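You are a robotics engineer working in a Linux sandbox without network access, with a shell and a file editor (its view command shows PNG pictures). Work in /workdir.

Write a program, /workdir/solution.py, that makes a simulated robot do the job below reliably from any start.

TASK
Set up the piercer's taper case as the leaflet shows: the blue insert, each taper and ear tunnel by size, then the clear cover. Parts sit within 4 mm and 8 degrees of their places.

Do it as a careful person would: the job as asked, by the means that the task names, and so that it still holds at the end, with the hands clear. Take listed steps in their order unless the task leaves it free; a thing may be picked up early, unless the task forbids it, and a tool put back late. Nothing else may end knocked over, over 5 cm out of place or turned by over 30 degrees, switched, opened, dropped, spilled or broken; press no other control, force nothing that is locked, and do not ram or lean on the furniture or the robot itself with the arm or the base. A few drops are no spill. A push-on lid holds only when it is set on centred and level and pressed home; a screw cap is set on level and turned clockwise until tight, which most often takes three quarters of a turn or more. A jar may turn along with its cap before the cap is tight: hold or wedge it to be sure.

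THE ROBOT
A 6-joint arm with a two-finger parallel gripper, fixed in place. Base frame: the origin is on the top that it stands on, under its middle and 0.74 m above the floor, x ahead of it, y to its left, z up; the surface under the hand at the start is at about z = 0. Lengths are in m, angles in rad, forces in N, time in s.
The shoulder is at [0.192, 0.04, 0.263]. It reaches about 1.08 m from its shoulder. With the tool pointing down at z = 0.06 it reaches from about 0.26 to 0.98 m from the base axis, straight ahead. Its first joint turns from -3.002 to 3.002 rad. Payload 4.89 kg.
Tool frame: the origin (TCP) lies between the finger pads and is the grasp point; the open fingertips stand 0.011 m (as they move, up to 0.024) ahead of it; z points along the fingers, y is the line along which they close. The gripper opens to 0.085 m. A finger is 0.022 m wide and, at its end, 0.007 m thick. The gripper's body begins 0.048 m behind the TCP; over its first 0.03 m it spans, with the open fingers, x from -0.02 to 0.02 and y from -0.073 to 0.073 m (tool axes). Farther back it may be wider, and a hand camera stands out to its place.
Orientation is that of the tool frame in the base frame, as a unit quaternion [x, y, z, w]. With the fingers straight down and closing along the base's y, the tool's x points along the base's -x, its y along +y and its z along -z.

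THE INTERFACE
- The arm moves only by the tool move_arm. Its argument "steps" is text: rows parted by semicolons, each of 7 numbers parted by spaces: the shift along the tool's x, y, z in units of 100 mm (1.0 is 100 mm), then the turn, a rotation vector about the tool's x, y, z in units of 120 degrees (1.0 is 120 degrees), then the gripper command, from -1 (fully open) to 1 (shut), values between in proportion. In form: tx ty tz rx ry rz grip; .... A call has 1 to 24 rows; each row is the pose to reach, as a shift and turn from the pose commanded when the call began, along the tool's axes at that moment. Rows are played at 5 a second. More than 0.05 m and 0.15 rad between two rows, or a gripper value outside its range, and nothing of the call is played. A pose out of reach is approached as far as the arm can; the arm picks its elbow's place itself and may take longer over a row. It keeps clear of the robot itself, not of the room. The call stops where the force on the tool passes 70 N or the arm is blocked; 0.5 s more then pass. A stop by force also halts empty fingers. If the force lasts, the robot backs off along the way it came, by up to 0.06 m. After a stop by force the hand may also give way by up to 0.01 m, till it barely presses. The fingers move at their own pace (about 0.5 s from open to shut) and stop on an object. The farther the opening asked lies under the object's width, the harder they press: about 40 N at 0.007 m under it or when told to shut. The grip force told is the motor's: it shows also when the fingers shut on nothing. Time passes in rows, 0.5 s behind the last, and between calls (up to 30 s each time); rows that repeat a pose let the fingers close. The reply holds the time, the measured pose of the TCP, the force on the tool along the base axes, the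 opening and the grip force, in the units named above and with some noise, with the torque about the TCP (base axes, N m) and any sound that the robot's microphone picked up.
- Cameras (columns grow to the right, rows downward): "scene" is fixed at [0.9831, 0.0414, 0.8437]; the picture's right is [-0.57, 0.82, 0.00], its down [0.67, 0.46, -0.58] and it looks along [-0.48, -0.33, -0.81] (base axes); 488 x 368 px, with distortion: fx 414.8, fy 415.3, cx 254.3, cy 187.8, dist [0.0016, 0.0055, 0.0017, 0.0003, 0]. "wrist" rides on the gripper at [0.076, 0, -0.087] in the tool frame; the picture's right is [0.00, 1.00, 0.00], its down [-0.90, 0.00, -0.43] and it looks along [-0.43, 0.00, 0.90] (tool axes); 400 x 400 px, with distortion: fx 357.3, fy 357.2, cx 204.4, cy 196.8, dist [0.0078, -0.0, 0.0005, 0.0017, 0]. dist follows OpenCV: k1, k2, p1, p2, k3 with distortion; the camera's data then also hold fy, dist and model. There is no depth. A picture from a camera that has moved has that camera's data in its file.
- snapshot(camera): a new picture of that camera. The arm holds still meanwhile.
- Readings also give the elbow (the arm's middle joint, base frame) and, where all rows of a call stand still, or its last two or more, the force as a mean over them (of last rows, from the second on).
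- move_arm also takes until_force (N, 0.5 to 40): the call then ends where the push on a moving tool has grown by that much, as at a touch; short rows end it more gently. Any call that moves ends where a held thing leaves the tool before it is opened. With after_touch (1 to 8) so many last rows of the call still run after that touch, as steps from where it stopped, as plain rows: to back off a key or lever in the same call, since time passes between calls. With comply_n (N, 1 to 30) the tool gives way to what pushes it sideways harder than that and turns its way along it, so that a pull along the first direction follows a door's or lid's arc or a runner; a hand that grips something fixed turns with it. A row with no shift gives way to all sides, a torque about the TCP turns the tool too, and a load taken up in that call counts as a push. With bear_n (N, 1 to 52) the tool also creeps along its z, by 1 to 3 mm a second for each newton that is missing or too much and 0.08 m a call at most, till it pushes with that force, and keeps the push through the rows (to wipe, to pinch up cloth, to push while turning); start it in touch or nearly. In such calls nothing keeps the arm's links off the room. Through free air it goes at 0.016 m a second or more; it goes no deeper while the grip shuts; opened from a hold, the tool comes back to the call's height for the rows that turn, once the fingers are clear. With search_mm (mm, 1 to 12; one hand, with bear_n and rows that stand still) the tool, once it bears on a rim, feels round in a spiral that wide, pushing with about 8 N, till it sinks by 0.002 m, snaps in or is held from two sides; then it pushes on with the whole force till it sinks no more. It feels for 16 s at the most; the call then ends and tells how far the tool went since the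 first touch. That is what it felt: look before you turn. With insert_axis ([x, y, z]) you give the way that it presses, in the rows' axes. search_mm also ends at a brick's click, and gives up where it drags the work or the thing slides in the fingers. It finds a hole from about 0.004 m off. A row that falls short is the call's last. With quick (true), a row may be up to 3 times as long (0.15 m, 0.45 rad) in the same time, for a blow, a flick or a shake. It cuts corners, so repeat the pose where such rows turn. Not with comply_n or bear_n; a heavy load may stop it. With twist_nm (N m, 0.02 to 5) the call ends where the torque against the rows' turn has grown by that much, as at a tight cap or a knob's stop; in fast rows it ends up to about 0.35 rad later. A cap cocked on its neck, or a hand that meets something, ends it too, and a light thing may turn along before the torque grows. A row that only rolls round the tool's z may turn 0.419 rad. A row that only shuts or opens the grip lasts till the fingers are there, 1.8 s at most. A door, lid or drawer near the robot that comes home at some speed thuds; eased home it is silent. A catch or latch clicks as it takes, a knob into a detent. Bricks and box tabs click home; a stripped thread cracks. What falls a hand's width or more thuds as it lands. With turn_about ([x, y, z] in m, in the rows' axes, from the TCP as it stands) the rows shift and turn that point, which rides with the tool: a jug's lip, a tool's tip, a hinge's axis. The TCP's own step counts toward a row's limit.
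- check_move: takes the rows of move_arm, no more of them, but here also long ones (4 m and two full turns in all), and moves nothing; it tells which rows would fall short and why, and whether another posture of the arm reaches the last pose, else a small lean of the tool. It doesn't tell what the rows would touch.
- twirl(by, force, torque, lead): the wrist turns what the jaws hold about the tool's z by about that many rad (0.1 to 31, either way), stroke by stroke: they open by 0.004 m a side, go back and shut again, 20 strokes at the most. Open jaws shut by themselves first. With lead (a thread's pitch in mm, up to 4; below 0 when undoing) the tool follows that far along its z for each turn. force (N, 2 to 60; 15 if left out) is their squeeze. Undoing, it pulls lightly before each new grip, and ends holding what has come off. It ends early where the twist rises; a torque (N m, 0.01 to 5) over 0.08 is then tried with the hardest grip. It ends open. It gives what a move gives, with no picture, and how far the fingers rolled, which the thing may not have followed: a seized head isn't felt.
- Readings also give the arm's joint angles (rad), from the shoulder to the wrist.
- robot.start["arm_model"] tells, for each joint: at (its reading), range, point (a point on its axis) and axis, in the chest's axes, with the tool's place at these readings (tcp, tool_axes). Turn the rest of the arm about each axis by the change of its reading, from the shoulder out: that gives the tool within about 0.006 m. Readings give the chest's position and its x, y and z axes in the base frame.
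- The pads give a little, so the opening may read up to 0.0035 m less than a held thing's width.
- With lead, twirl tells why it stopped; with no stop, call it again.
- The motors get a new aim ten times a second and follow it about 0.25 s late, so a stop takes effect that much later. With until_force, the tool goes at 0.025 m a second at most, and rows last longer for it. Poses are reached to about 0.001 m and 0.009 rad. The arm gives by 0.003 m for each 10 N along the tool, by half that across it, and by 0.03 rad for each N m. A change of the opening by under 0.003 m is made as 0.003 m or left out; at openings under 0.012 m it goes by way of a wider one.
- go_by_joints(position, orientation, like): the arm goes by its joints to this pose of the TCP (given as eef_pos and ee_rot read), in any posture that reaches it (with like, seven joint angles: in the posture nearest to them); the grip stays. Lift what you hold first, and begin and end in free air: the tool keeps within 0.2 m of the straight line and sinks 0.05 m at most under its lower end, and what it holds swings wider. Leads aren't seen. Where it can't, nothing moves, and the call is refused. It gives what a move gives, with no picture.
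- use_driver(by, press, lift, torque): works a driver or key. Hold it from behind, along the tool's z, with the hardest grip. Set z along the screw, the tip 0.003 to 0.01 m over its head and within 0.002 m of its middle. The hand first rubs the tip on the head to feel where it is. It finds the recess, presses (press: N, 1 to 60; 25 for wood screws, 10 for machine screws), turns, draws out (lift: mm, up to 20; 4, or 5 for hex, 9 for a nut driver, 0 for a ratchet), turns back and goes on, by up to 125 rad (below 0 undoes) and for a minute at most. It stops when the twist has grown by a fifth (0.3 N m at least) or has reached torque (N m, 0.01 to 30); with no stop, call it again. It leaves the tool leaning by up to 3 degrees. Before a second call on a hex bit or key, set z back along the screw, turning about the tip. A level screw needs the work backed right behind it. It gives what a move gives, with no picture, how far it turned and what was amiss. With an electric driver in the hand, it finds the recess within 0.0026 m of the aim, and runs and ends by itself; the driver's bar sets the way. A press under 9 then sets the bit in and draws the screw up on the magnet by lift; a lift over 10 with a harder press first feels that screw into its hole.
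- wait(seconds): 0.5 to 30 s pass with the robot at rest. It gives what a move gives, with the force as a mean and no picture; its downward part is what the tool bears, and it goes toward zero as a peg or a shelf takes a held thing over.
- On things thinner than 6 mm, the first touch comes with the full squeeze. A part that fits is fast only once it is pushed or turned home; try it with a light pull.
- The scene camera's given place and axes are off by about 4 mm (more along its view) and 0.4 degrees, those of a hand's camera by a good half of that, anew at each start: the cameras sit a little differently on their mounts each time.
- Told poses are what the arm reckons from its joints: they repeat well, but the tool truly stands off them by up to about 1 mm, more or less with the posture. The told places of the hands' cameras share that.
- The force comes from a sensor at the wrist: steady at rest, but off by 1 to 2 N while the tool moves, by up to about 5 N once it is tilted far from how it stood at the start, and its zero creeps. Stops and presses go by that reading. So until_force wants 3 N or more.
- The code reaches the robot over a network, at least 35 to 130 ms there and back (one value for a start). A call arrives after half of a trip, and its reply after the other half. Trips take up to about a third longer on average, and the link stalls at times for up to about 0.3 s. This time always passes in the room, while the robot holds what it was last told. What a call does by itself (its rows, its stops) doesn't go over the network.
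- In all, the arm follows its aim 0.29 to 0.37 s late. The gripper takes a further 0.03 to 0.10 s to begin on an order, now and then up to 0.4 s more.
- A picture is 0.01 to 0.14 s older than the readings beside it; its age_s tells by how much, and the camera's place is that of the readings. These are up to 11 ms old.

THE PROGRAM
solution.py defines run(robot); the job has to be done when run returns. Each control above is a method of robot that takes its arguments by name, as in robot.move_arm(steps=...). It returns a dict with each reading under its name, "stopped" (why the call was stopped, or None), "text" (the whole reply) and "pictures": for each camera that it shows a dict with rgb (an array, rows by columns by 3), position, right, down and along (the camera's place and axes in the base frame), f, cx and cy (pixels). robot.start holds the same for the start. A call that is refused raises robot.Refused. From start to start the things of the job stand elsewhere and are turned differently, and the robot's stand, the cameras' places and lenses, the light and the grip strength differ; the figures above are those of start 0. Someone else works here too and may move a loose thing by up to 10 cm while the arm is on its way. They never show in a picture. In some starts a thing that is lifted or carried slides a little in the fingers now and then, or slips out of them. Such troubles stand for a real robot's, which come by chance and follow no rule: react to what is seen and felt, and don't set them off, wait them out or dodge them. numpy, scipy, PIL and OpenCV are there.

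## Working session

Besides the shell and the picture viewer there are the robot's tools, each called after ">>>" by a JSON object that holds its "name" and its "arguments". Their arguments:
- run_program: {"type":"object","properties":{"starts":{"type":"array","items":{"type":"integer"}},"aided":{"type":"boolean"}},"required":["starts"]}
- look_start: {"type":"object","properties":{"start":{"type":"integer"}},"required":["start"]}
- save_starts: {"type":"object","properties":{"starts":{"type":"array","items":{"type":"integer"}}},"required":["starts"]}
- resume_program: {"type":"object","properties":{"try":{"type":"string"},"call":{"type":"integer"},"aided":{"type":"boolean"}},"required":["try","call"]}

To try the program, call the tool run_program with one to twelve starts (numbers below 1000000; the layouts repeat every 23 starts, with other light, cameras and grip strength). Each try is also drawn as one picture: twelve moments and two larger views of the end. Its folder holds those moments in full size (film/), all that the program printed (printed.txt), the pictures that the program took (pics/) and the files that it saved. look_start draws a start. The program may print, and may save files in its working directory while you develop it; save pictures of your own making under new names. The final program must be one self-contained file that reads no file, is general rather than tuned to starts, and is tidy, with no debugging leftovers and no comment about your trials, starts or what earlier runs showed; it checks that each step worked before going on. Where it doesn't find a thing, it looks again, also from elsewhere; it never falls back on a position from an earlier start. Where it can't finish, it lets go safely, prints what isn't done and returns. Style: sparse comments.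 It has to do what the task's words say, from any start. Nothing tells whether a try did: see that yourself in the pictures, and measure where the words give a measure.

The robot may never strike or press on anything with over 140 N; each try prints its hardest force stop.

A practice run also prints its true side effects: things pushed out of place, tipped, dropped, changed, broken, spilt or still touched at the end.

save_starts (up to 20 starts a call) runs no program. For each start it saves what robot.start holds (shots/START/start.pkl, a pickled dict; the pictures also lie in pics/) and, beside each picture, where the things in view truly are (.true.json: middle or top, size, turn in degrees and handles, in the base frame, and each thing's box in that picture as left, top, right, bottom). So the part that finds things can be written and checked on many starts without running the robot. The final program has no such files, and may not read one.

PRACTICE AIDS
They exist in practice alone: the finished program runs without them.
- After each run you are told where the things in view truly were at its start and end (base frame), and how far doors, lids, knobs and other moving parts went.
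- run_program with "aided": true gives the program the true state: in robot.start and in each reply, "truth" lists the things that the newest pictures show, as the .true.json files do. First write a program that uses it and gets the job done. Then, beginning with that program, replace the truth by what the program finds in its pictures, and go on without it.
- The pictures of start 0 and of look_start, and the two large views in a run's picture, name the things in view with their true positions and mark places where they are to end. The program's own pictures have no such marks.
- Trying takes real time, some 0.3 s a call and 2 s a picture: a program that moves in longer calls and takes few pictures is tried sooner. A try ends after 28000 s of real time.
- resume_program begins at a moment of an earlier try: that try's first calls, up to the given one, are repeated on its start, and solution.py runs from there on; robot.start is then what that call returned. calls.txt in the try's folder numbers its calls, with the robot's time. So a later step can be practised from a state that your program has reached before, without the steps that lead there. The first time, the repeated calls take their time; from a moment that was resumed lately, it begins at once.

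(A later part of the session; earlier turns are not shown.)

```bash
cd /workdir; cat src/h_job.py
```

```text
# ---------------------------------------------------------------- the job

ATTEMPTS = 16
# From roomy to cramped: the jaws' extra opening, the least gap round the hand, and whether a shallow grip will do.
LEEWAYS = ((11 * MM, 0.0, False), (5 * MM, -0.5 * MM, False), (5 * MM, -0.5 * MM, True), (5 * MM, -3 * MM, True))
NUDGES = np.array([[0, 0], [0, 0], [1.2, 0], [-1.2, 0], [0, 0.8], [0, -0.8], [2.4, 0], [-2.4, 0]]) * MM
# How far the leading corner is outward and above the rim, and how much higher the block is across and along from it.
TUCK = np.array([[-2, 5, 6.5, 12], [-2, -3.5, 6.5, 12], [1, -3.5, 6.5, 12], [1, -3.5, 0, 12], [0.5, -3.5, 0, 0]]) * MM


class Thing:
    """A part belongs at home in the frame of its guide; misses are places where the hand did not find it."""

    def __init__(self, name, shape, guide=None, home=None):
        self.name, self.shape, self.guide = name, shape, guide
        self.home = guide and Frame(np.array(home, float), np.eye(3))
        self.frame, self.placed, self.pressed = None, False, False
        self.attempts, self.misses = 0, []

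    @property
    def goal(self):
        return self.guide.frame @ self.home

    @property
    def hull(self):
        return self.frame(self.shape.hull)

    @property
    def centre(self):
        return self.frame(self.shape.hull.mean(0))

    def covers(self, place, margin):
        return np.all(np.abs(self.frame.inv()(np.r_[place[:2], 0])[:2]) < self.shape.high[:2] + margin)

    def missed(self, frame):
        return sum(np.linalg.norm(frame.p - miss) < 0.015 for miss in self.misses)

    def at_home(self, frame):
        own = self.goal.inv() @ frame
        if isinstance(self.shape, Cover) and own.R[0, 0] < 0:
            own = own @ standing([0, 0], 0, np.pi)
        if self.shape.round:
            return np.abs(own.p).max() < 3 * MM and tilt(own) < 0.13
        foot = self.shape.hull[:8:2]
        return np.abs(own(foot) - foot).max() < 3 * MM


class Job:
    def __init__(self, robot):
        self.robot, self.arm = robot, Arm(robot)
        self.optics = Optics(robot.start["pictures"]["wrist"], self.arm.tool)
        self.leaflet = Thing("leaflet", Leaflet())
        self.board = Thing("board", Block((160, 104, 6), WARM, 1.8))
        self.rack = Thing("rack", Rack())
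        self.case = Thing("case", Case())
        self.insert = Thing("insert", Insert(), self.case, [0, INSERT_ROW, FLOOR])
        self.cover = Thing("cover", Cover(), self.case, [0, 0, FLOOR])
        self.tapers = [Thing(f"{10 + 2 * i} mm taper", Taper(i), self.insert, [x, 0, 0]) for i, x in enumerate(COLUMNS)]
        self.tunnels = [Thing(f"{10 + 2 * i} mm ear tunnel", Tunnel(i), self.case, [x, PEG_ROW, FLOOR])
                        for i, x in enumerate(COLUMNS)]
        self.steps = [[self.insert], self.tapers, self.tunnels, [self.cover]]
        self.parts = sum(self.steps, [])
        self.things = [self.leaflet, self.board, self.rack, self.case, *self.parts]
        self.load = self.grip = self.held = self.spots = None
        self.chosen, self.shunned = [], []

    # ------------------------------------------------------------ getting about

    def known(self, but=None):
        return [thing for thing in self.things if thing.frame is not None and thing not in (but, self.load)]

    def room(self, opening, but=None, held=None):
        skins, ceiling = [thing.frame(thing.shape.skin) for thing in self.known(but)], 0.29
        if self.leaflet.frame is not None:
            blocks = [thing.hull for thing in self.things if thing.frame is not None and not thing.shape.round]
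            back = np.concatenate(blocks)[:, 1].min() - 5 * MM
            wall = grid(np.arange(0, 1.3, 0.03), [back], np.arange(0, 0.8, 0.03))
            skins, ceiling = [*skins, wall], 0.128
        return Room(self.arm.kinematics, skins, ceiling, opening, held and self.load.shape, held)

    def choose(self, room, options, least, ample):
        """Poses like those of failed attempts cost more, so that the next attempt differs."""
        def penalty(pose):
            return sum(np.linalg.norm(pose.p - bad.p) < 0.01 and abs(wrap(pose.yaw - bad.yaw)) < 0.4
                       for bad in self.shunned)

        pose = room.choose(((cost + penalty(pose), pose) for cost, pose in options), least, ample)
        self.chosen += [pose] if pose else []
        return pose

    def lift(self):
        top = self.room(self.arm.width, held=self.held).lifted(self.arm.pose)
        if top.p[2] > self.arm.tool.p[2] + 5 * MM:
            self.arm.move(top)

    def way_to(self, goal, opening=FULL_OPENING):
        """A way to above a pose, or None. An empty hand is lifted and takes the opening as it goes."""
        widest = self.arm.width if self.load else max(opening, self.arm.width)
        if not self.load and opening != self.arm.opening:
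            self.lift()
            self.arm.opening = opening
        room = self.room(widest, held=self.held)
        return self.load and room.low_route(self.arm.pose, goal) or room.high_route(self.arm.pose, goal)

    def travel(self, goal, opening=FULL_OPENING):
        way = self.way_to(goal, opening)
        if way is None:
            raise Trouble("there is no free way")
        if self.load:
            self.arm.move(way.pop(0))
        self.arm.move(*way)

    # ------------------------------------------------------------ looking

    def look(self):
        picture = self.robot.snapshot(camera="wrist")["pictures"]["wrist"]
        return View(picture, self.arm.tool, self.arm.width, self.optics)

    def look_from(self, options):
        """A view from the best of the poses, as a list that is empty where none can be reached."""
        room = self.room(self.arm.width if self.load else FULL_OPENING, held=self.held)
        options = [(cost, pose) for cost, pose in options if pose.p[2] > room.lifted(pose).p[2] - 0.02]
        pose = self.choose(room, options, 0.015, 0.03)
        way = pose and self.way_to(pose)
        if not way:
            return []
        self.arm.move(*way, pose)
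        view = self.look()
        return [view.without([self.arm.tool(self.held(self.load.shape.hull))]) if self.load else view]

    def survey(self, yaw=-np.pi / 2):
        xs = np.linspace(0.2, 0.95, 6)
        places = [(x, y, 0) for y, row in ((-0.36, xs), (-0.12, xs[:0:-1]), (0.08, xs[1:-1])) for x in row]
        return [view for place in places for view in self.look_from(viewpoints(place, 0.41, 0.3, yaw))]

    def inspect(self, thing, frame):
        """Close views of a place from two opposite sides and from above."""
        target, yaw = frame(thing.shape.hull.mean(0)), self.arm.pose.yaw
        if not thing.shape.round or self.case.covers(target, 0):
            axis = self.case.frame.R[:, 1] if thing.shape.round else frame.R[:, int(thing is not self.cover)]
            yaw += wrap(2 * (heading(axis) - yaw)) / 2
        turn = -np.pi / 2 * np.sign(wrap(yaw - slack_yaw(target)))
        return [view for k, slant in enumerate((0.55, 0.16, 0.55))
                for view in self.look_from(viewpoints(target, thing.shape.viewing_height, slant, yaw + k * turn))]

    def bare(self, views, thing, more=()):
        """The views without the things that would hide or mimic this one."""
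        others = [other for other in self.known(thing) if other.shape.round or other in more
                  or (other, thing, other.placed) == (self.insert, self.case, False)]
        hulls = [other.hull for other in others]
        if thing.shape.round and thing.shape.tint == self.insert.shape.tint and self.insert in self.known():
            hulls.append(self.insert.hull)
        if thing is self.tunnels[-1] and self.rack.frame is not None:
            hulls += [self.rack.frame(cup + thing.shape.hull + 4 * MM * UP) for cup in Rack.cups]
        return [view.without(hulls) for view in views]

    # ------------------------------------------------------------ finding

    def floors(self, thing, place):
        """The heights on which a thing may rest at a place."""
        if thing.shape.round:
            under = [self.board, self.rack, self.case, self.insert, self.cover]
        else:
            under = [self.case] if thing.guide else []
        under = [other for other in under if other.frame is not None and other.covers(place, 0.012)]
        floors = [FLOOR if other is self.case else other.frame(other.shape.high)[2] for other in under]
        if self.rack in under and thing.attempts > 1:
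            floors.append(Rack.brim)
        return floors if any(other.covers(place, -0.015) for other in under) else [0.0, *floors]

    def settle(self, thing, frame, views, reach):
        """The best fit near a frame."""
        shape, place = thing.shape, frame(thing.shape.hull.mean(0))
        floors = self.floors(thing, place)
        if shape.round:
            return settle_round(shape, frame(shape.middle * UP), views, floors, reach, tilt(frame) > 1)
        flips = (0, np.pi) if thing is self.insert and not thing.placed else (0,)
        seeds = [standing(place, floor, heading(frame.R[:, 0]) + flip) for floor in floors for flip in flips]
        fit = best_of(settle_block(shape, seed, views, reach, (-1.5, 0, 1.5)) for seed in seeds)
        if thing.guide and not thing.placed and len(views) > 1:
            free = refine(shape, fit.frame, facing(views, shape, fit.frame), [3] * 6, reaches=(4, 4, 3, 2, 1.5, 1.5))
            rise = (free.frame(shape.hull) - fit.frame(shape.hull))[:, 2].max()
            return free if rise > 3 * MM and free.quality > fit.quality else fit
        return fit

    def search(self, thing, views, wary=True):
        """Fits of a thing anywhere in the views, the likeliest first."""
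        shape = thing.shape
        pale = not shape.tint.pure and thing is not self.case
        mimics = [self.leaflet] + [self.insert, self.case] * (wary and pale)
        mimics += [self.board] * (thing is self.rack) + [self.rack] * (wary and thing is self.tunnels[-1])
        views = [view.without([corners(*STAND)]) for view in self.bare(views, thing, mimics)]
        if not shape.round:
            fits = [self.settle(thing, seed, views, 6 * MM) for seed in block_seeds(shape, views, 3)]
            yield from sorted(fits, key=lambda fit: -fit.quality)
            return
        before_wall = (CHART_PLACES - self.leaflet.frame.p[:2]) @ self.leaflet.frame.R[:2, 1] < 0
        area = before_wall & (np.linalg.norm(CHART_PLACES, axis=2) < 1.12) & (CHART_PLACES[..., 0] > 0.05)
        fits = []
        for lying in (False, True):
            reach = (20 if lying and isinstance(shape, Taper) else 6) * MM
            fits += [settle_round(shape, place, views, self.floors(thing, place), reach, lying)
                     for place in round_seeds(shape, views, lying, area)]
            fits.sort(key=lambda fit: -fit.quality)
            while fits and fits[0].quality > shape.plain * (0.5 if lying else 1):
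                best = fits[0]
                yield best
                fits = [fit for fit in fits if fit.frame and np.linalg.norm(fit.frame.p - best.frame.p) > 0.015]

    def guesses(self, thing, seen):
        """Where a thing may be: where it was, then close by, then anywhere."""
        if thing.frame is not None:
            centre = thing.centre * [1, 1, 0]
            yield thing.frame
            seen = seen + [view for yaw in (0, 2.1, 4.2) for view in
                           self.look_from(viewpoints(centre, 0.36, 0.35, slack_yaw(centre) - 2.1 + yaw))]
        for wary, yaw in ((True, None), (True, -np.pi / 2), (False, 0.0)):
            seen = seen if yaw is None else self.survey(yaw)
            for fit in islice(self.search(thing, seen, wary), 4):
                if fit.quality > 0.5 * thing.shape.plain:
                    yield fit.frame

    def locate(self, thing, seen=()):
        def trust(fit):
            return fit.quality - 0.1 * thing.missed(fit.frame)

        fits = []
        for guess in self.guesses(thing, list(seen)):
            views = self.bare(self.inspect(thing, guess), thing)
            fit = self.settle(thing, guess, views, 9 * MM)
            if fit.quality > 0.65 * thing.shape.plain and not displaced(thing.shape, fit.frame, views):
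                fits.append(fit)
                if trust(fit) > thing.shape.plain:
                    break
        if not fits:
            raise Lost(f"the {thing.name} was not found")
        self.update(thing, max(fits, key=trust).frame)

    def update(self, thing, frame):
        """Notes a thing's frame; the case and what is in it go together."""
        group = [other for other in self.known() if other.placed or other is self.case]
        if thing in (self.case, self.insert) and thing in group:
            change = frame @ thing.frame.inv()
            for other in group:
                other.frame = change @ other.frame
        thing.frame = frame

    def take_stock(self):
        for yaw in (-np.pi / 2, 0.0, -np.pi / 4):
            views = self.survey(yaw)
            self.leaflet.frame = next(self.search(self.leaflet, views)).frame
            if self.calibrate(views):
                break
        else:
            raise Trouble("the case was not found")
        rounds = sorted(self.tapers + self.tunnels, key=lambda thing: (thing.shape.steel, thing in self.tapers))
        for thing in (self.leaflet, self.insert, self.board, self.rack, self.cover, *rounds):
            fit = next(self.search(thing, views), best_of([]))
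            thing.frame = fit.frame if fit.quality > 0.5 * thing.shape.plain else None
        for thing in self.parts:
            if thing.frame is None or thing.shape.steel:
                self.locate(thing, views)
        if self.rack.frame is not None:
            self.rack.shape.add_cups(self.rack.frame.inv()([taper.frame.p for taper in self.tapers]))
        outline = cv2.convexHull(np.float32([thing.centre[:2] for thing in self.parts]))
        self.spots = np.array([spot for spot in grid(np.arange(0.3, 0.9, 0.02), np.arange(-0.4, 0.2, 0.02))
                               if cv2.pointPolygonTest(outline, spot, True) > -0.03])

    def calibrate(self, survey):
        """Finds the case, and by it the camera's seat; tells whether that worked."""
        survey = [view.without([self.leaflet.hull, corners(*STAND)]) for view in survey]
        guesses = sorted(rough_fits(self.case.shape, survey), key=lambda fit: -fit.quality)[:3]
        place, views = guesses[0].frame.p, []
        for turn, z in ((-2.4, 0.15), (-0.8, 0.15), (0.8, 0.15), (2.4, 0.15), (2.4, 0.125)):
            views += self.look_from((abs(off), Pose(place + z * UP, slack_yaw(place) + turn + off, 0))
                                    for off in (0, -0.3, 0.3))
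        if len(views) < 3:
            return False
        fit, mount = max((calibrate(self.case.shape, guess.frame, views) for guess in guesses),
                         key=lambda result: result[0].quality)
        if fit.quality > 0.45:
            self.case.frame, self.optics.mount = fit.frame, mount
        return fit.quality > 0.45

    # ------------------------------------------------------------ handling

    def track(self, thing, views, reach, spread):
        """Corrects a thing's frame; tells whether it is still about there."""
        views = self.bare(views, thing)
        turns = np.radians([0, -1.5, 1.5] if reach > 5 * MM else [0])
        rough = best_of(slide(thing.shape, thing.frame.moved(0, turn * UP), views, reach, MM) for turn in turns)
        fit = refine(thing.shape, rough.frame, views, spread, reaches=(3, 2, 1.5, 1.5))
        if fit.quality > max(thing.shape.faint, 0.3):
            self.update(thing, fit.frame)
        return fit.quality > thing.shape.faint

    def verify(self, thing):
        views = self.look_from(viewpoints(thing.centre, thing.shape.viewing_height, 0.4, self.arm.pose.yaw))
        if not self.track(thing, views, 3 * MM, LEVEL):
            self.locate(thing)

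    def plan_grasp(self, part):
        """The thing's width between the jaws, their opening, and the pose."""
        shape = part.shape

        def wrist_cost(pose):
            if shape.round:
                return 0.05 * abs(unwound(pose).yaw - self.arm.pose.yaw)
            return 0.3 * abs(winding(setting(shape, pose.frame.inv() @ part.frame, part.goal, pose.yaw)))

        for margin, least, shallow in LEEWAYS:
            ways = list(grips(shape, part.frame, shallow))
            first = part.attempts % len(ways) if self.shunned else 0
            for width, options in ways[first:] + ways[:first]:
                options = [(cost + wrist_cost(pose), pose) for cost, pose in options]
                grasp = self.choose(self.room(width + margin, but=part), options, least, 0.008)
                if grasp:
                    return width, width + margin, grasp
        raise Trouble(f"there is no room for the fingers at the {part.name}")

    def pick(self, part):
        shape, before = part.shape, part.frame
        width, opening, grasp = self.plan_grasp(part)
        above = grasp.shifted((part.hull[:, 2].max() - grasp.p[2] + 0.045) * UP)
        self.travel(grasp, opening)
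        self.arm.approach(above)
        views = [self.look()]
        seen = self.track(part, views, 3 * MM, LEVEL * (1.5, 1.5, 0, 0, 0, 0 if shape.round else 0.5))
        if not (seen or shape.round and part.missed(before)) or displaced(shape, part.frame, self.bare(views, part)):
            part.misses.append(before.p)
            raise Trouble(f"the {part.name} is no longer where it was")
        grasp = grasp.shifted(part.frame(shape.middle * UP) - before(shape.middle * UP))
        grasp = grasp._replace(yaw=grasp.yaw + (0 if shape.round else rotvec(part.frame.R @ before.R.T)[2]))
        self.arm.approach(grasp._replace(p=np.r_[grasp.p[:2], above.p[2] - 0.015]))
        self.arm.approach(grasp, (5 if shape.round else 2.5) * MM)
        self.arm.grip()
        self.load, part.pressed = part, False
        self.held = self.grip = gripped(shape, self.arm.tool.inv() @ part.frame)
        if not (0.4 * width if isinstance(shape, Taper) else width - 4.5 * MM) < self.arm.width < width + 2.5 * MM:
            part.misses.append(part.frame.p)
            self.release()
            raise Trouble(f"the {part.name} was not gripped")

    @property
    def gripping(self):
        return self.load is not None and self.arm.width > 4 * MM

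    def release(self):
        """Opens the fingers and rises; a load that has slipped out is taken to be under them."""
        part, frame = self.load, self.arm.tool @ self.held
        part.frame = frame if self.gripping else standing(frame.p, 0, heading(frame.R[:, 0]))
        self.load = self.held = None
        self.arm.set_opening(max(self.arm.width, 0.008) + 0.006)
        self.lift()

    def check_hold(self, view):
        """Corrects how a block sits in the fingers. Of a small part one view tells that it slid, but not where to."""
        shape, tool = self.load.shape, self.arm.tool
        frame = tool @ self.grip
        if shape.round:
            across_view = unit(np.cross(frame(shape.middle * UP) - view.camera.p, tool.R[:, 1]))
            shifts = np.outer(np.r_[-8:8.1:0.4], across_view)
        else:
            shifts = grid(np.r_[-8:9], [0], np.r_[-6:11]) @ tool.R.T
        same, *others = (slide(shape, frame.moved(shift * MM), [view]) for shift in [np.zeros(3), *shifts])
        slid = best_of(others)
        fit = slid if slid.quality > max(same.quality + 0.1, 0.2) else same
        if not shape.round:
            self.held = tool.inv() @ fit.frame
        elif np.linalg.norm(fit.frame.p - frame.p) > 2.5 * MM:
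            raise Trouble(f"the {self.load.name} slid in the fingers")

    def sight(self, part, reach, spread):
        """Looks at the load and its seat together; tells whether the seat is still about there."""
        view = self.look()
        self.check_hold(view)
        if part is not self.cover:
            view = view.without([self.arm.tool(self.held(part.shape.hull))])
        return self.track(part.guide, [view], reach, spread)

    def seat(self, yaw, height=0.0):
        return setting(self.load.shape, self.held, self.load.goal, yaw).shifted(height * UP)

    def bring(self, part):
        """Carries a part to above its seat, and gives the yaw to set it in with."""
        shape = part.shape
        for _ in range(3):
            liked = heading(part.goal.R[:, 0]) + (np.pi / 2 if isinstance(shape, Tunnel) else np.pi)
            poses = [self.seat(liked + turn) for turn in np.arange(0, 2 * np.pi, np.pi / 36 if shape.round else np.pi)]
            options = [(abs(wrap(pose.yaw - liked) if shape.round else winding(pose)), pose) for pose in poses]
            pose = self.choose(self.room(shape.width + 0.006), options, -2 * MM, 0.008)
            if pose is None:
                raise Trouble(f"there is no room for the fingers at the place of the {part.name}")
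            self.travel(pose)
            if self.sight(part, 8 * MM, 2 * LEVEL):
                return pose.yaw
            self.locate(self.case)
        raise Trouble("the case keeps moving")

    def tuck(self, seat):
        """Dips a block in by one corner, slides that corner home and levels the block. One with play is slid
        so much farther, which may take the case along; gives the seat that it is then over."""
        shape, block = self.load.shape, seat.frame @ self.held
        corner = block(shape.high * [1, 1, 0])
        for outward, height, across, along in TUCK:
            turn = rot(block.R @ [-across / shape.size[1], along / shape.size[0], 0])
            shift = block.R @ [outward + np.sign(outward) * shape.play, outward, shape.depth + height]
            self.arm.glide(Frame(corner + shift + turn @ (seat.p - corner), turn @ seat.frame.R), until_force=10)
        return seat.shifted(shape.play * block.R[:, 0])

    def lower(self, seat):
        """Sets the load in; tells whether it went home."""
        shape = self.load.shape
        self.arm.feel(seat.shifted((shape.depth + 0.005) * UP), 6, 0.004)
        if not shape.round:
            seat = self.tuck(seat)
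        if self.arm.feel(seat, 4) > 0.6 * shape.depth + 0.5 * MM:
            return False
        return shape.round or self.press_home(seat)

    def press_home(self, seat):
        part = self.load
        part.pressed = self.arm.press(seat, part.shape.push) < 0.25 * part.shape.depth
        return part.pressed

    def place(self, part):
        yaw = self.bring(part)
        for nudge in NUDGES:
            self.arm.approach(self.seat(yaw, part.shape.carry))
            if not self.sight(part, 2 * MM, LEVEL * (1, 1, 0, 0, 0, 0.3)):
                raise Trouble("the case is no longer where it was")
            if self.lower(self.seat(yaw).shifted(spin(yaw)[:, :2] @ nudge)):
                self.release()
                return
        raise Trouble(f"the {part.name} does not go in")

    def tamp(self, part):
        """Pushes a block home with shut fingers, since a grip may hold it cocked in its seat."""
        self.arm.set_opening(0.0)
        pose = self.arm.pose
        pose = pose.shifted((part.goal(part.shape.high)[2] - self.room(0.0).height(pose)) * UP)
        self.arm.feel(pose, 4)
        self.arm.press(pose, 30)

    def set_down(self):
        """Empties the hand; a load is put on a free spot."""
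        if self.gripping:
            shape = self.load.shape
            if self.arm.slipped:
                self.held = self.grip.moved(-0.05 * self.arm.tool.R[2])
            room = self.room(shape.width + 0.012, held=self.grip)
            gaps = room.tree.query(np.c_[self.spots, np.zeros(len(self.spots))])[0]
            costs = 20 * np.maximum(0, shape.hull[:, 0].max() + 0.07 - gaps)
            costs += np.linalg.norm(self.spots - self.arm.tool.p[:2], axis=1)
            costs += 3 * np.abs(np.hypot(*self.spots.T) - 0.6)
            spots = [(costs[i], self.spots[i]) for i in np.argsort(costs)[:40:3]]
            pose = self.choose(room, set_downs(shape, self.grip, spots), 0.0, 0.02)
            if pose is None:
                raise Trouble(f"there is no room to put the {self.load.name} down")
            self.travel(pose)
            self.arm.feel(pose.shifted(-2 * MM * UP), 4)
        if self.load:
            self.release()

    def seated(self, part, views):
        """Tells whether the views show a part in its place."""
        self.track(part.guide, views, 3 * MM, 2 * LEVEL)
        views = facing(self.bare(views, part), part.shape, part.goal)
        if part.shape.round:
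            fit = refine(part.shape, part.goal, views, (1, 1, 0.5, 3, 3, 3), reaches=(3, 2, 1.5))
        else:
            fit = self.settle(part, part.goal, views, 3 * MM)
        part.placed = fit.quality > part.shape.dim and part.at_home(fit.frame)
        if part.placed:
            part.frame = fit.frame
        if part.placed and part is self.insert:
            self.case.shape = LinedCase()
        return part.placed

    def confirm(self, part):
        return self.seated(part, self.inspect(part, part.goal))

    def already_in(self, part):
        return part.at_home(part.frame) and (part.shape.round or part.pressed) and self.confirm(part)

    def install(self, part):
        """One attempt; a part that does not stand upright is only stood up by it."""
        if self.already_in(part):
            return
        self.locate(part)
        if self.already_in(part):
            return
        if part is not self.cover:
            self.verify(self.cover)
        self.pick(part)
        if tilt(part.frame) > 0.2:
            self.set_down()
            return
        if part.shape.round or not part.at_home(part.frame):
            self.place(part)
        else:
            self.press_home(self.arm.pose)
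            self.release()
        if part is self.insert:
            self.tamp(part)
        if not self.confirm(part):
            raise Trouble(f"the {part.name} does not stay in its place")

    def review(self):
        """Looks the filled case over; tells whether all parts are in their places."""
        self.locate(self.case)
        yaw = heading(self.case.frame.R[:, 1])
        views = [view for x in (-0.07, 0, 0.07)
                 for view in self.look_from(viewpoints(self.case.frame([x, 0, 0]), 0.24, 0.4, yaw))]
        return all([self.seated(part, views) or self.confirm(part) for part in self.parts[1:-1]])

    def work(self):
        self.take_stock()
        while not self.cover.placed:
            wanting = next(step for step in self.steps if not all(part.placed for part in step))
            part = min(wanting, key=lambda part: (part.placed, part.attempts // 4))
            if part.attempts >= ATTEMPTS:
                raise Trouble(f"the {part.name} could not be put in")
            part.attempts += 1
            self.chosen = []
            try:
                self.set_down()
                if part is not self.cover or self.review():
                    self.install(part)
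                self.shunned = []
            except Trouble as trouble:
                print(f"Trying again, as {trouble}.")
                part.attempts += 4 * isinstance(trouble, Lost)
                self.shunned += self.chosen

    def withdraw(self):
        """Leaves the hand empty and clear of everything."""
        try:
            self.set_down()
        except Trouble:
            if self.gripping:
                self.arm.feel(self.arm.pose.shifted(-self.arm.tool.p[2] * UP), 4)
            if self.load:
                self.release()
        self.arm.move(self.arm.pose.raised(0.2))


def run(robot):
    job = Job(robot)
    for stage in (job.work, job.withdraw):
        try:
            stage()
        except Exception as trouble:
            print(f"Stopped: {trouble}.")
    wanting = [part.name for part in job.parts if not part.placed]
    print("Not in place: " + ", ".join(wanting) if wanting else "The case is set up.")
```

```bash
cd /workdir; ./build.sh; cat rep.py; cat src/z_dev.py; cat src/d_shape.py
```

```text
1735 solution.py
# usage: rep.py NNN : trouble lines of a batch
import sys,glob,re
for d in sorted(glob.glob(f'/workdir/runs/{sys.argv[1]}_*')):
    L=open(d+'/log.txt').read().split('\n'); cur=''; out=[]
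    for l in L:
        m=re.search(r'install (.*) t=',l)
        if m: cur=m.group(1)
        if re.search(r'TROUBLE|way None|Error|STOP (?!.*left the tool)',l): out.append(f'   {cur}: '+re.sub(r' +',' ',l)[:150])
    print(d.split('/')[-1],[l for l in L if '] end' in l],[re.search(r'press \S+ (\S+)',l).group(1) for l in L if ' press ' in l]); print('\n'.join(out[:int(sys.argv[2]) if len(sys.argv)>2 else 8]))


# ======== dev logging
import pickle as _pk, time as _time, functools as _ft, traceback as _tb
_LOG = open('log.txt', 'w')
np.set_printoptions(precision=1, suppress=True, linewidth=200)
_S = dict(calls=0, truth={}, job=None, depth=0, shots=[])
def log(*a):
    print(f"[{_S['calls']}]" + ' ' * _S['depth'], *a, file=_LOG, flush=True)
def _key(t):
    n = t['name']; w = round(t['size'][0] * 1000)
    return {'taper': f'{w-2} mm taper', 'ear tunnel': f'{w-4} mm ear tunnel', 'taper case': 'case', 'taper insert': 'insert', 'case cover': 'cover', 'drip board': 'board', 'drying rack': 'rack'}.get(n, n)
def _note(r):
    for t in r.get('truth', []) or []:
        k = _key(t); old = _S['truth'].get(k)
        if old and any(w in k for w in ('taper','tunnel','case','cover','rack','board','insert','leaflet')) and np.linalg.norm(np.subtract(old['centre'], t['centre'])) > 0.0025 and not (_S['job'] and _S['job'].load and _S['job'].load.name == k):
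            log('TRUTH', k, 'moved', old['centre'], '->', t['centre'], 'tilt', t['tilt'])
        _S['truth'][k] = t
class _Robot:
    def __init__(s, r): s.r = r; s.start = r.start; s.Refused = r.Refused; _note(r.start)
    def __getattr__(s, n):
        def f(**k):
            _S['calls'] += 1; r = getattr(s.r, n)(**k); _note(r); _S['forces'] = _S.get('forces', [])[-3:] + [r.get('contact_force')]
            if n == 'snapshot':
                j = _S['job']
                _S['shots'].append(dict(call=_S['calls'], pic=r['pictures'][k['camera']], tool=tuple(j.arm.tool), width=j.arm.width, mount=tuple(j.optics.mount), truth=dict(_S['truth']), stack=[x.name for x in _tb.extract_stack()][-8:-1],
                    grip=j.load and tuple(j.grip), placed=[t.name for t in j.things if t.placed], opening=j.arm.opening, spots=j.spots, load=j.load and j.load.name, held=j.load and tuple(j.held), frames={t.name: tuple(t.frame) for t in j.things if t.frame is not None}))
            elif n == 'check_move':
                if 'fall short' in r['text']: log('CHECK', r['text'][:200])
            elif r.get('stopped') and 'as much as was asked' in r['stopped']: pass
            elif r.get('stopped') or 'out of reach' in r['text'] or not r['text'].startswith('time'):
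                log('STOP', r.get('stopped'), '|', [l for l in r['text'].split('\n') if 'reach' in l], 'F', r.get('contact_force'), 'T', r.get('wrist_torque'))
            if 'sound' in r['text'] or 'heard' in r['text']: log('SOUND', [l for l in r['text'].split('\n') if 'sound' in l or 'heard' in l])
            return r
        return f
def _fr(thing, f):
    if f is None: return 'None'
    sh = thing.shape; top = sh.length if sh.round else sh.hull[:, 2].max(); c = f(top / 2 * UP)
    s = f"({c[0]*1e3:.1f},{c[1]*1e3:.1f},{c[2]*1e3:.1f}) " + (f"tilt {np.degrees(tilt(f)):.0f}" if sh.round else f"yaw {np.degrees(heading(f.R[:,0])):.1f} tilt {np.degrees(tilt(f)):.1f}")
    t = _S['truth'].get(thing.name)
    if t: s += f" err {(c - t['centre'])*1e3} true " + (f"tilt {t['tilt']}" if sh.round else f"yaw {t['yaw']} tilt {t['tilt']}")
    return s
def _po(p): return f"({p.p[0]*1e3:.1f},{p.p[1]*1e3:.1f},{p.p[2]*1e3:.1f}) yaw {np.degrees(p.yaw):.0f} lean {np.degrees(p.lean):.0f}"
def _wrap(cls, name, after=None, enter=False):
    if not hasattr(cls, name): return
    old = getattr(cls, name)
    def new(self, *a, **k):
        if enter: log(name, *[x.name for x in a if isinstance(x, Thing)], f"t={_S['job'].arm.reading['time']} cpu={_time.process_time():.0f}"); _S['depth'] += 1
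        try: r = old(self, *a, **k)
        except Trouble as e:
            if not getattr(e, 'told', 0): e.told = 1; log('TROUBLE in', name, ':', e, f"w {_S['job'].arm.width*1e3:.1f} at", _S['job'].arm.tool.p * 1e3)
            raise
        finally:
            if enter: _S['depth'] -= 1
        if after: after(self, r, *a, **k)
        return r
    setattr(cls, name, new)
for _n in ('install', 'take_stock', 'review', 'pick', 'place', 'survey'): _wrap(Job, _n, None, True)
_wrap(Job, 'set_down')
_wrap(Job, 'way_to', lambda j, r, *a: (j.load or not r) and log('way', r and (len(r), f'level {j.room(j.arm.width, held=j.held).height(r[-1])*1e3:.0f}')))
_wrap(Job, 'locate', lambda j, r, t, *a: log('located', t.name, _fr(t, t.frame)))
_wrap(Job, 'settle', lambda j, r, t, *a: t.guide and log(' settle', t.name, f'q {r.quality:.2f}', _fr(t, r.frame)))
_wrap(Job, 'calibrate', lambda j, r, s: log('calibrated', r, j.optics.mount.p * 1e3, _fr(j.case, j.case.frame)))
_wrap(Job, 'tuck', lambda j, r, s: log('tucked', j.arm.reading['contact_force'], j.arm.reading['wrist_torque']))
_wrap(Job, 'release', lambda j, r: log('released'))
_wrap(Job, 'seated', lambda j, r, t, *a: log('seated', t.name, r, f"q {_S['fit'].quality:.2f}", _fr(t, t.frame), 'off', (t.goal.inv() @ t.frame).p * 1e3))
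_wrap(Job, 'choose', lambda j, r, room, o, least, ample: least < 0.01 and (log('chose', _po(r), f'gap {room.hand_gap(r)*1e3:.1f}') if r else log('chose nothing')))
_wrap(Arm, 'press', lambda a, r, p, f: log('press', f, f'{r*1e3:.1f}', _S['forces'][-2:]))
_wrap(Arm, 'feel', lambda a, r, pose, f, *x, **k: (f < 5 or r > .0015) and log('feel', f, 'off', (a.tool.p - pose.p) * 1e3, 'mrad', rotvec(pose.frame.R.T @ a.tool.R) * 1e3, 'F', a.reading['contact_force'], 'T', a.reading['wrist_torque']))
_wrap(Arm, 'set_opening', lambda a, r, o: log(f'opening {o*1e3:.1f} -> {a.width*1e3:.1f}', a.reading['grasp_force']))
_refine = refine
def refine(*a, **k):
    _S['fit'] = _refine(*a, **k); return _S['fit']
def _held(j): return f"{j.held.p*1e3} lean {np.degrees(upright_lean(j.load.shape, j.held)):.1f}"
_wrap(Job, 'track', lambda j, r, t, *a: log('track', t.name, r, f"q {_S['fit'].quality:.2f}", _fr(t, t.frame)))
_wrap(Job, 'check_hold', lambda j, r, *a: log('hold', f"slid {(j.held.p - j.grip.p)[2]*1e3:.1f}", _held(j), f'w {j.arm.width*1e3:.1f}', _fr(j.load, j.arm.tool @ j.held)))
_search = Job.search
def _s(self, thing, *a, **k):
    for fit in _search(self, thing, *a, **k):
        log('search', thing.name, f'q {fit.quality:.2f}', _fr(thing, fit.frame), f'cpu={_time.process_time():.0f}'); yield fit
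Job.search = _s
_work = Job.work
def _w(self):
    try: _work(self)
    except Exception: log('Error', _tb.format_exc()); raise
Job.work = _w
_init = Job.__init__
def _i(self, robot): _S['job'] = self; _init(self, robot)
Job.__init__ = _i
_run = run
def run(robot):
    try: (_resumed if '_resumed' in globals() else _run)(_Robot(robot))
    except BaseException:
        log(_tb.format_exc()); raise
    finally:
        log('end', _S['job'].arm.reading['time'], f'cpu={_time.process_time():.0f}'); _pk.dump(_S['shots'], open('shots.pkl', 'wb'))
# ---------------------------------------------------------------- the things

# Edges: the thing's tint ends, anything changes, it is darker inside, a dark line, a bright line.
TINT, STEP, SHADE, LINE, GLEAM = range(5)
COLUMNS = np.array([-88, -56, -22, 13, 49, 86]) * MM
FLOOR, PEG_ROW, INSERT_ROW = np.array([4, -24, 22]) * MM


class Edges(namedtuple("Edges", "points tangents outward kinds")):
    def where(self, keep):
        return Edges(*(part[keep] for part in self))


def join(parts):
    return Edges(*map(np.concatenate, zip(*parts)))


def spokes(count):
    angles = (np.arange(count) + 0.5) * 2 * np.pi / count
    return np.c_[np.cos(angles), np.sin(angles), 0 * angles]


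def circle(centre, radius, kind, rise=0.0, count=24):
    out = spokes(count)
    return Edges(centre + radius * out, np.cross(UP, out), out + rise * UP, np.full(count, kind))


def segment(a, b, outward, kind, pitch):
    count = max(2, int(np.linalg.norm(b - a) / pitch))
    points = a + np.outer((np.arange(count) + 0.5) / count, b - a)
    return Edges(points, np.tile(b - a, (count, 1)), np.tile(outward, (count, 1)), np.full(count, kind))


def rectangle(centre, half, kind, pitch):
    ends = centre + np.array([[1, 1, 0], [-1, 1, 0], [-1, -1, 0], [1, -1, 0]]) * np.r_[half[:2], 0]
    return join([segment(a, b, np.cross(b - a, UP), kind, pitch) for a, b in zip(ends, np.roll(ends, -1, 0))])


def box_outline(low, high, eye, kind, pitch):
    """The edges of a box that part the faces turned to the eye from the others."""
    faces = [(axis, side, np.eye(3)[axis] * (2 * side - 1)) for axis in range(3) for side in (0, 1)]
    seen = [(eye - (low, high)[side]) @ normal > 0 for _, side, normal in faces]
    parts = []
    for (i, s, first), front in zip(faces, seen):
        for (j, t, second), also in zip(faces, seen):
            if front and not also and i != j:
                ends = np.array([low, high])
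                ends[:, i], ends[:, j] = ends[s, i], ends[t, j]
                parts.append(segment(*ends, first + second, kind, pitch))
    return join(parts)


def box_skin(low, high, pitch):
    points = grid(*(np.linspace(a, b, int((b - a) / pitch) + 2) for a, b in zip(low, high)))
    return points[np.any((points == low) | (points == high), 1)]


class Shape:
    """Its origin is the middle of its underside. A part is gripped over its width at the height middle,
    with the fingertips at the height tips, and goes into its seat by depth, under the force push.
    A fit of the quality plain is believed anywhere, one of faint where the thing is expected, one of dim in its seat.
    It rights itself from a tilt of steady, and is carried no lower than carry."""
    round = steel = False
    plain, faint, dim = 0.3, 0.22, 0.3
    steady, carry, viewing_height = 0.1, 0.045, 0.28


class Block(Shape):
    turns = np.radians(np.arange(0, 180, 3))

    def __init__(self, size, tint, shade):
        self.size, self.tint, self.shade = np.array(size) * MM, tint, shade
        self.high = self.size * [0.5, 0.5, 1]
        self.low = self.high - self.size
        self.hull = corners(self.low, self.high)
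        self.skin = box_skin(self.low, self.high, 5 * MM)

    def edges(self, eye):
        return box_outline(self.low, self.high, eye, TINT, 6 * MM)

    def chart(self, views):
        return chart(views, self.paint, (0, self.size[2]))

    def paint(self, view):
        return (view.layer(self.tint)[..., 0] - self.shade).clip(-0.4, 0.4)

    def pattern(self, points):
        """What the chart should and should not show round the origin."""
        outside = np.max(np.abs(points) - self.high[:2], -1)
        return outside < 0, (outside > 0) & (outside < 12 * MM)


class Insert(Block):
    turns = np.radians(np.arange(0, 360, 3))
    width, middle, tips, depth, play = np.array([38, 11, 7, 5, 0]) * MM
    plain, faint, dim, push = 0.6, 0.4, 0.4, 20

    def __init__(self):
        super().__init__((214, 38, 15), COLOURS[1], 0.7)

    def edges(self, eye):
        holes = [circle([x, 0, self.size[2]], (5.3 + i) * MM, SHADE) for i, x in enumerate(COLUMNS)]
        return join([box_outline(self.low, self.high, eye, TINT, 4 * MM), *holes])


class Case(Block):
    turns = Insert.turns

    def __init__(self):
        super().__init__((242, 116, 14), WARM, 0)
        ribs = rectangle([0, INSERT_ROW, 7.5 * MM], np.array([109.5, 21.5]) * MM, GLEAM, 5 * MM)
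        ribs = ribs.where(np.any(np.abs(ribs.points[:, :2] - [0, INSERT_ROW]) < [0.098, 0.013], 1))
        rim = rectangle(12 * MM * UP, np.array([119.7, 56.6]) * MM, GLEAM, 7 * MM)
        parts, floor = [ribs, rim], self.skin[self.skin[:, 2] == 0] + FLOOR * UP
        skin = [floor, ribs.points + 1.5 * MM * (unit(ribs.outward) + UP)]
        skin += [rim.points + side * unit(rim.outward) for side in (-1.5 * MM, 1.5 * MM)]
        for i, x in enumerate(COLUMNS):
            label = np.array([x, -44 * MM, FLOOR + 0.3 * MM])
            peg = circle([x, PEG_ROW, self.size[2]], (2 + i) * MM, STEP, count=8 + 3 * i)
            letters = rectangle(label + np.array([5.1, -0.45, 0]) * MM, np.array([6.4, 1.9]) * MM, SHADE, 1.2 * MM)
            digits = rectangle(label + np.array([-7.6, 0.05, 0]) * MM, np.array([3.5, 2.55]) * MM, SHADE, 1.5 * MM)
            parts += [peg, letters, digits]
            skin += [peg.points + out * MM * peg.outward for out in (0.5, -1.5, -3.5)]
        self.marks, self.skin = join(parts), np.concatenate(skin)

    def edges(self, eye):
        return self.marks

    def chart(self, views):
        return chart(views, lambda view: view.darkness(7).clip(0, 0.3), [7 * MM])

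    def pattern(self, points):
        gap = KDTree(self.marks.points[:, :2]).query(points)[0]
        return gap < 4 * MM, (gap > 6 * MM) & (gap < 20 * MM)


class LinedCase(Case):
    """The case with the insert in it."""
    plain, faint, seat = 0.45, 0.3, np.array([0, INSERT_ROW, FLOOR])

    def __init__(self):
        super().__init__()
        self.insert = Insert()
        self.tint = self.insert.tint

    def edges(self, eye):
        lining = self.insert.edges(eye - self.seat)
        aside = np.any(np.abs(self.marks.points - self.seat)[:, :2] > self.insert.high[:2] + 8 * MM, 1)
        return join([self.marks.where(aside), lining._replace(points=lining.points + self.seat)])

    def chart(self, views):
        return self.insert.chart(views)

    def pattern(self, points):
        return self.insert.pattern(points - self.seat[:2])


class Rack(Block):
    cups, brim = grid([-55.5, 0, 55.5], [-29, 29], [0]) * MM, 18 * MM

    def __init__(self):
        super().__init__((172, 116, 6), WARM, 0.6)

    def add_cups(self, feet):
        """A cup is as wide as the taper with its foot in it needs; an empty one counts as the widest."""
        for cup in self.cups:
            number = min([5, *np.flatnonzero(np.linalg.norm(feet - cup, axis=1) < 0.015)])
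            rim = cup + (9.3 + number) * MM * spokes(24)
            self.skin = np.r_[self.skin, rim + (self.brim - 6 * MM) * UP, rim + self.brim * UP]


class Cover(Block):
    width, middle, tips, depth, play = np.array([16, 108, 101, 10, 2]) * MM
    plain, faint, push = 0.42, 0.36, 10

    def __init__(self):
        super().__init__((233, 107, 90), TEAL, 0.6)
        handle = np.array([[-26, -8, 90], [26, 8, 116]]) * MM
        self.hull = np.r_[self.hull, corners(*handle)]
        self.skin = np.r_[self.skin, box_skin(*handle, 5 * MM)]

    def edges(self, eye):
        handle = rectangle(116 * MM * UP, np.array([23.5, 5.5]) * MM, STEP, 1.2 * MM)
        return join([super().edges(eye), handle])


class Leaflet(Block):
    """It stands like a tent, with the printed side toward its -y."""
    turns = Insert.turns

    def __init__(self):
        super().__init__((420, 193, 265), WARM, 0.6)
        skin = box_skin(self.low - [0.03, 0, 0], self.high + [0.03, 0, 0], 12 * MM)
        self.hull, self.skin = (np.c_[x, y * (1 - z / self.size[2]), z] for x, y, z in (self.hull.T, skin.T))

    def edges(self, eye):
        feet, ridge = self.hull[[0, 4]], self.hull[[1, 5]]
        sides = [segment(a, b, a * [1, 0, 0], TINT, 8 * MM) for a, b in zip(feet, ridge)]
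        return join([segment(*feet, feet.mean(0), TINT, 8 * MM), *sides])

    def chart(self, views):
        return chart(views, self.paint, [0])

    def pattern(self, points):
        front = points[..., 1] < self.low[1] + 0.03
        return [part & front for part in super().pattern(points)]


class Round(Shape):
    """A turned shape, given by heights and radii in mm."""
    round, bore, faint, carry, viewing_height = True, 0.0, 0.12, 0.035, 0.22

    def __init__(self, number, heights, radii):
        self.number, self.tint = number, COLOURS[number]
        self.steel = self.tint is WARM
        self.heights, self.radii = np.array(heights) * MM, np.array(radii) * MM
        self.length = self.heights[-1]
        levels = np.linspace(0, self.length, int(self.length / 0.004) + 1)
        self.hull = self.skin = np.concatenate([self.radius(z) * spokes(12) + z * UP for z in levels])

    def radius(self, z):
        return np.interp(z, self.heights, self.radii)

    def contour(self, eye, levels, kind):
        """The lines along which the side turns away from the eye."""
        r = self.radius(levels)
        slope = (self.radius(levels + 1e-4) - r) / 1e-4
        cosine = (r + slope * (eye[2] - levels)) / (np.hypot(*eye[:2]) + 1e-9)
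        sides = []
        for angle in heading(eye) + np.outer([1, -1], np.arccos(cosine.clip(-1, 1))):
            out = np.c_[np.cos(angle), np.sin(angle), 0 * angle]
            side = Edges(r[:, None] * out + np.outer(levels, UP), slope[:, None] * out + UP, out, np.full(len(r), kind))
            sides.append(side.where(np.abs(cosine) < 0.95))
        return join(sides)

    def visible(self, edges, eye):
        """Leaves out what the shape hides itself, and outline that lies in front of it."""
        probes = edges.points + 0.4 * MM * unit(edges.outward) * np.where(edges.kinds == SHADE, -1, 1)[:, None]
        steps = np.linspace(-1, 1, 60) ** 3 * 1.2 * self.length
        x, y, z = (probes[:, None] + steps[:, None] * unit(eye - probes)[:, None]).T
        r = np.hypot(x, y)
        solid = (z > 0) & (z < self.length) & (r < self.radius(z)) & (r > self.bore)
        return edges.where(~solid[steps > 0].any(0) & ~(solid.any(0) & (edges.kinds == TINT)))


class Taper(Round):
    middle, tips, depth = np.array([24, 17.5, 15]) * MM
    plain, steady = 0.36, 0.16

    def __init__(self, number):
        super().__init__(number, (0, 32, 69.3 + 2.8 * number), (5 + number, 5 + number, 2.1))
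        self.width, self.dim = (11.7 + 2 * number) * MM, 0.2 if self.steel else 0.06

    def edges(self, eye):
        side = STEP if self.steel else TINT
        levels = np.r_[13, 16, 24, 32.5:self.length / MM:5] * MM
        ringed = self.steel or np.linalg.norm(eye) < 0.35  # from afar the rings blur, and colour tells more
        rings = [circle(z * MM * UP, self.width / 2 - 0.4 * MM, LINE) for z in (20.5, 28.5) if ringed]
        tip = circle(self.length * UP, self.radii[-1], side, 1, 8)
        return self.visible(join([self.contour(eye, levels, side), tip, *rings]), eye)


class Tunnel(Round):
    middle, tips, depth = np.array([8, 1.5, 10]) * MM
    plain, steady = 0.48, 0.46

    def __init__(self, number):
        super().__init__(number, (0, 4, 12, 16), np.array([6.85, 5, 5, 6.85]) + number)
        self.width, self.bore = 2 * self.radii[0], (4.05 + number) * MM

    def edges(self, eye):
        side = STEP if self.steel else TINT
        parts = [self.contour(eye, np.array([2, 5, 7, 9, 11, 14]) * MM, side)]
        for z, rise in ((0, -1), (self.length, 1)):
            parts += [circle(z * UP, self.width / 2, side, rise), circle(z * UP, self.bore, SHADE, -rise)]
        return self.visible(join(parts), eye)
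```

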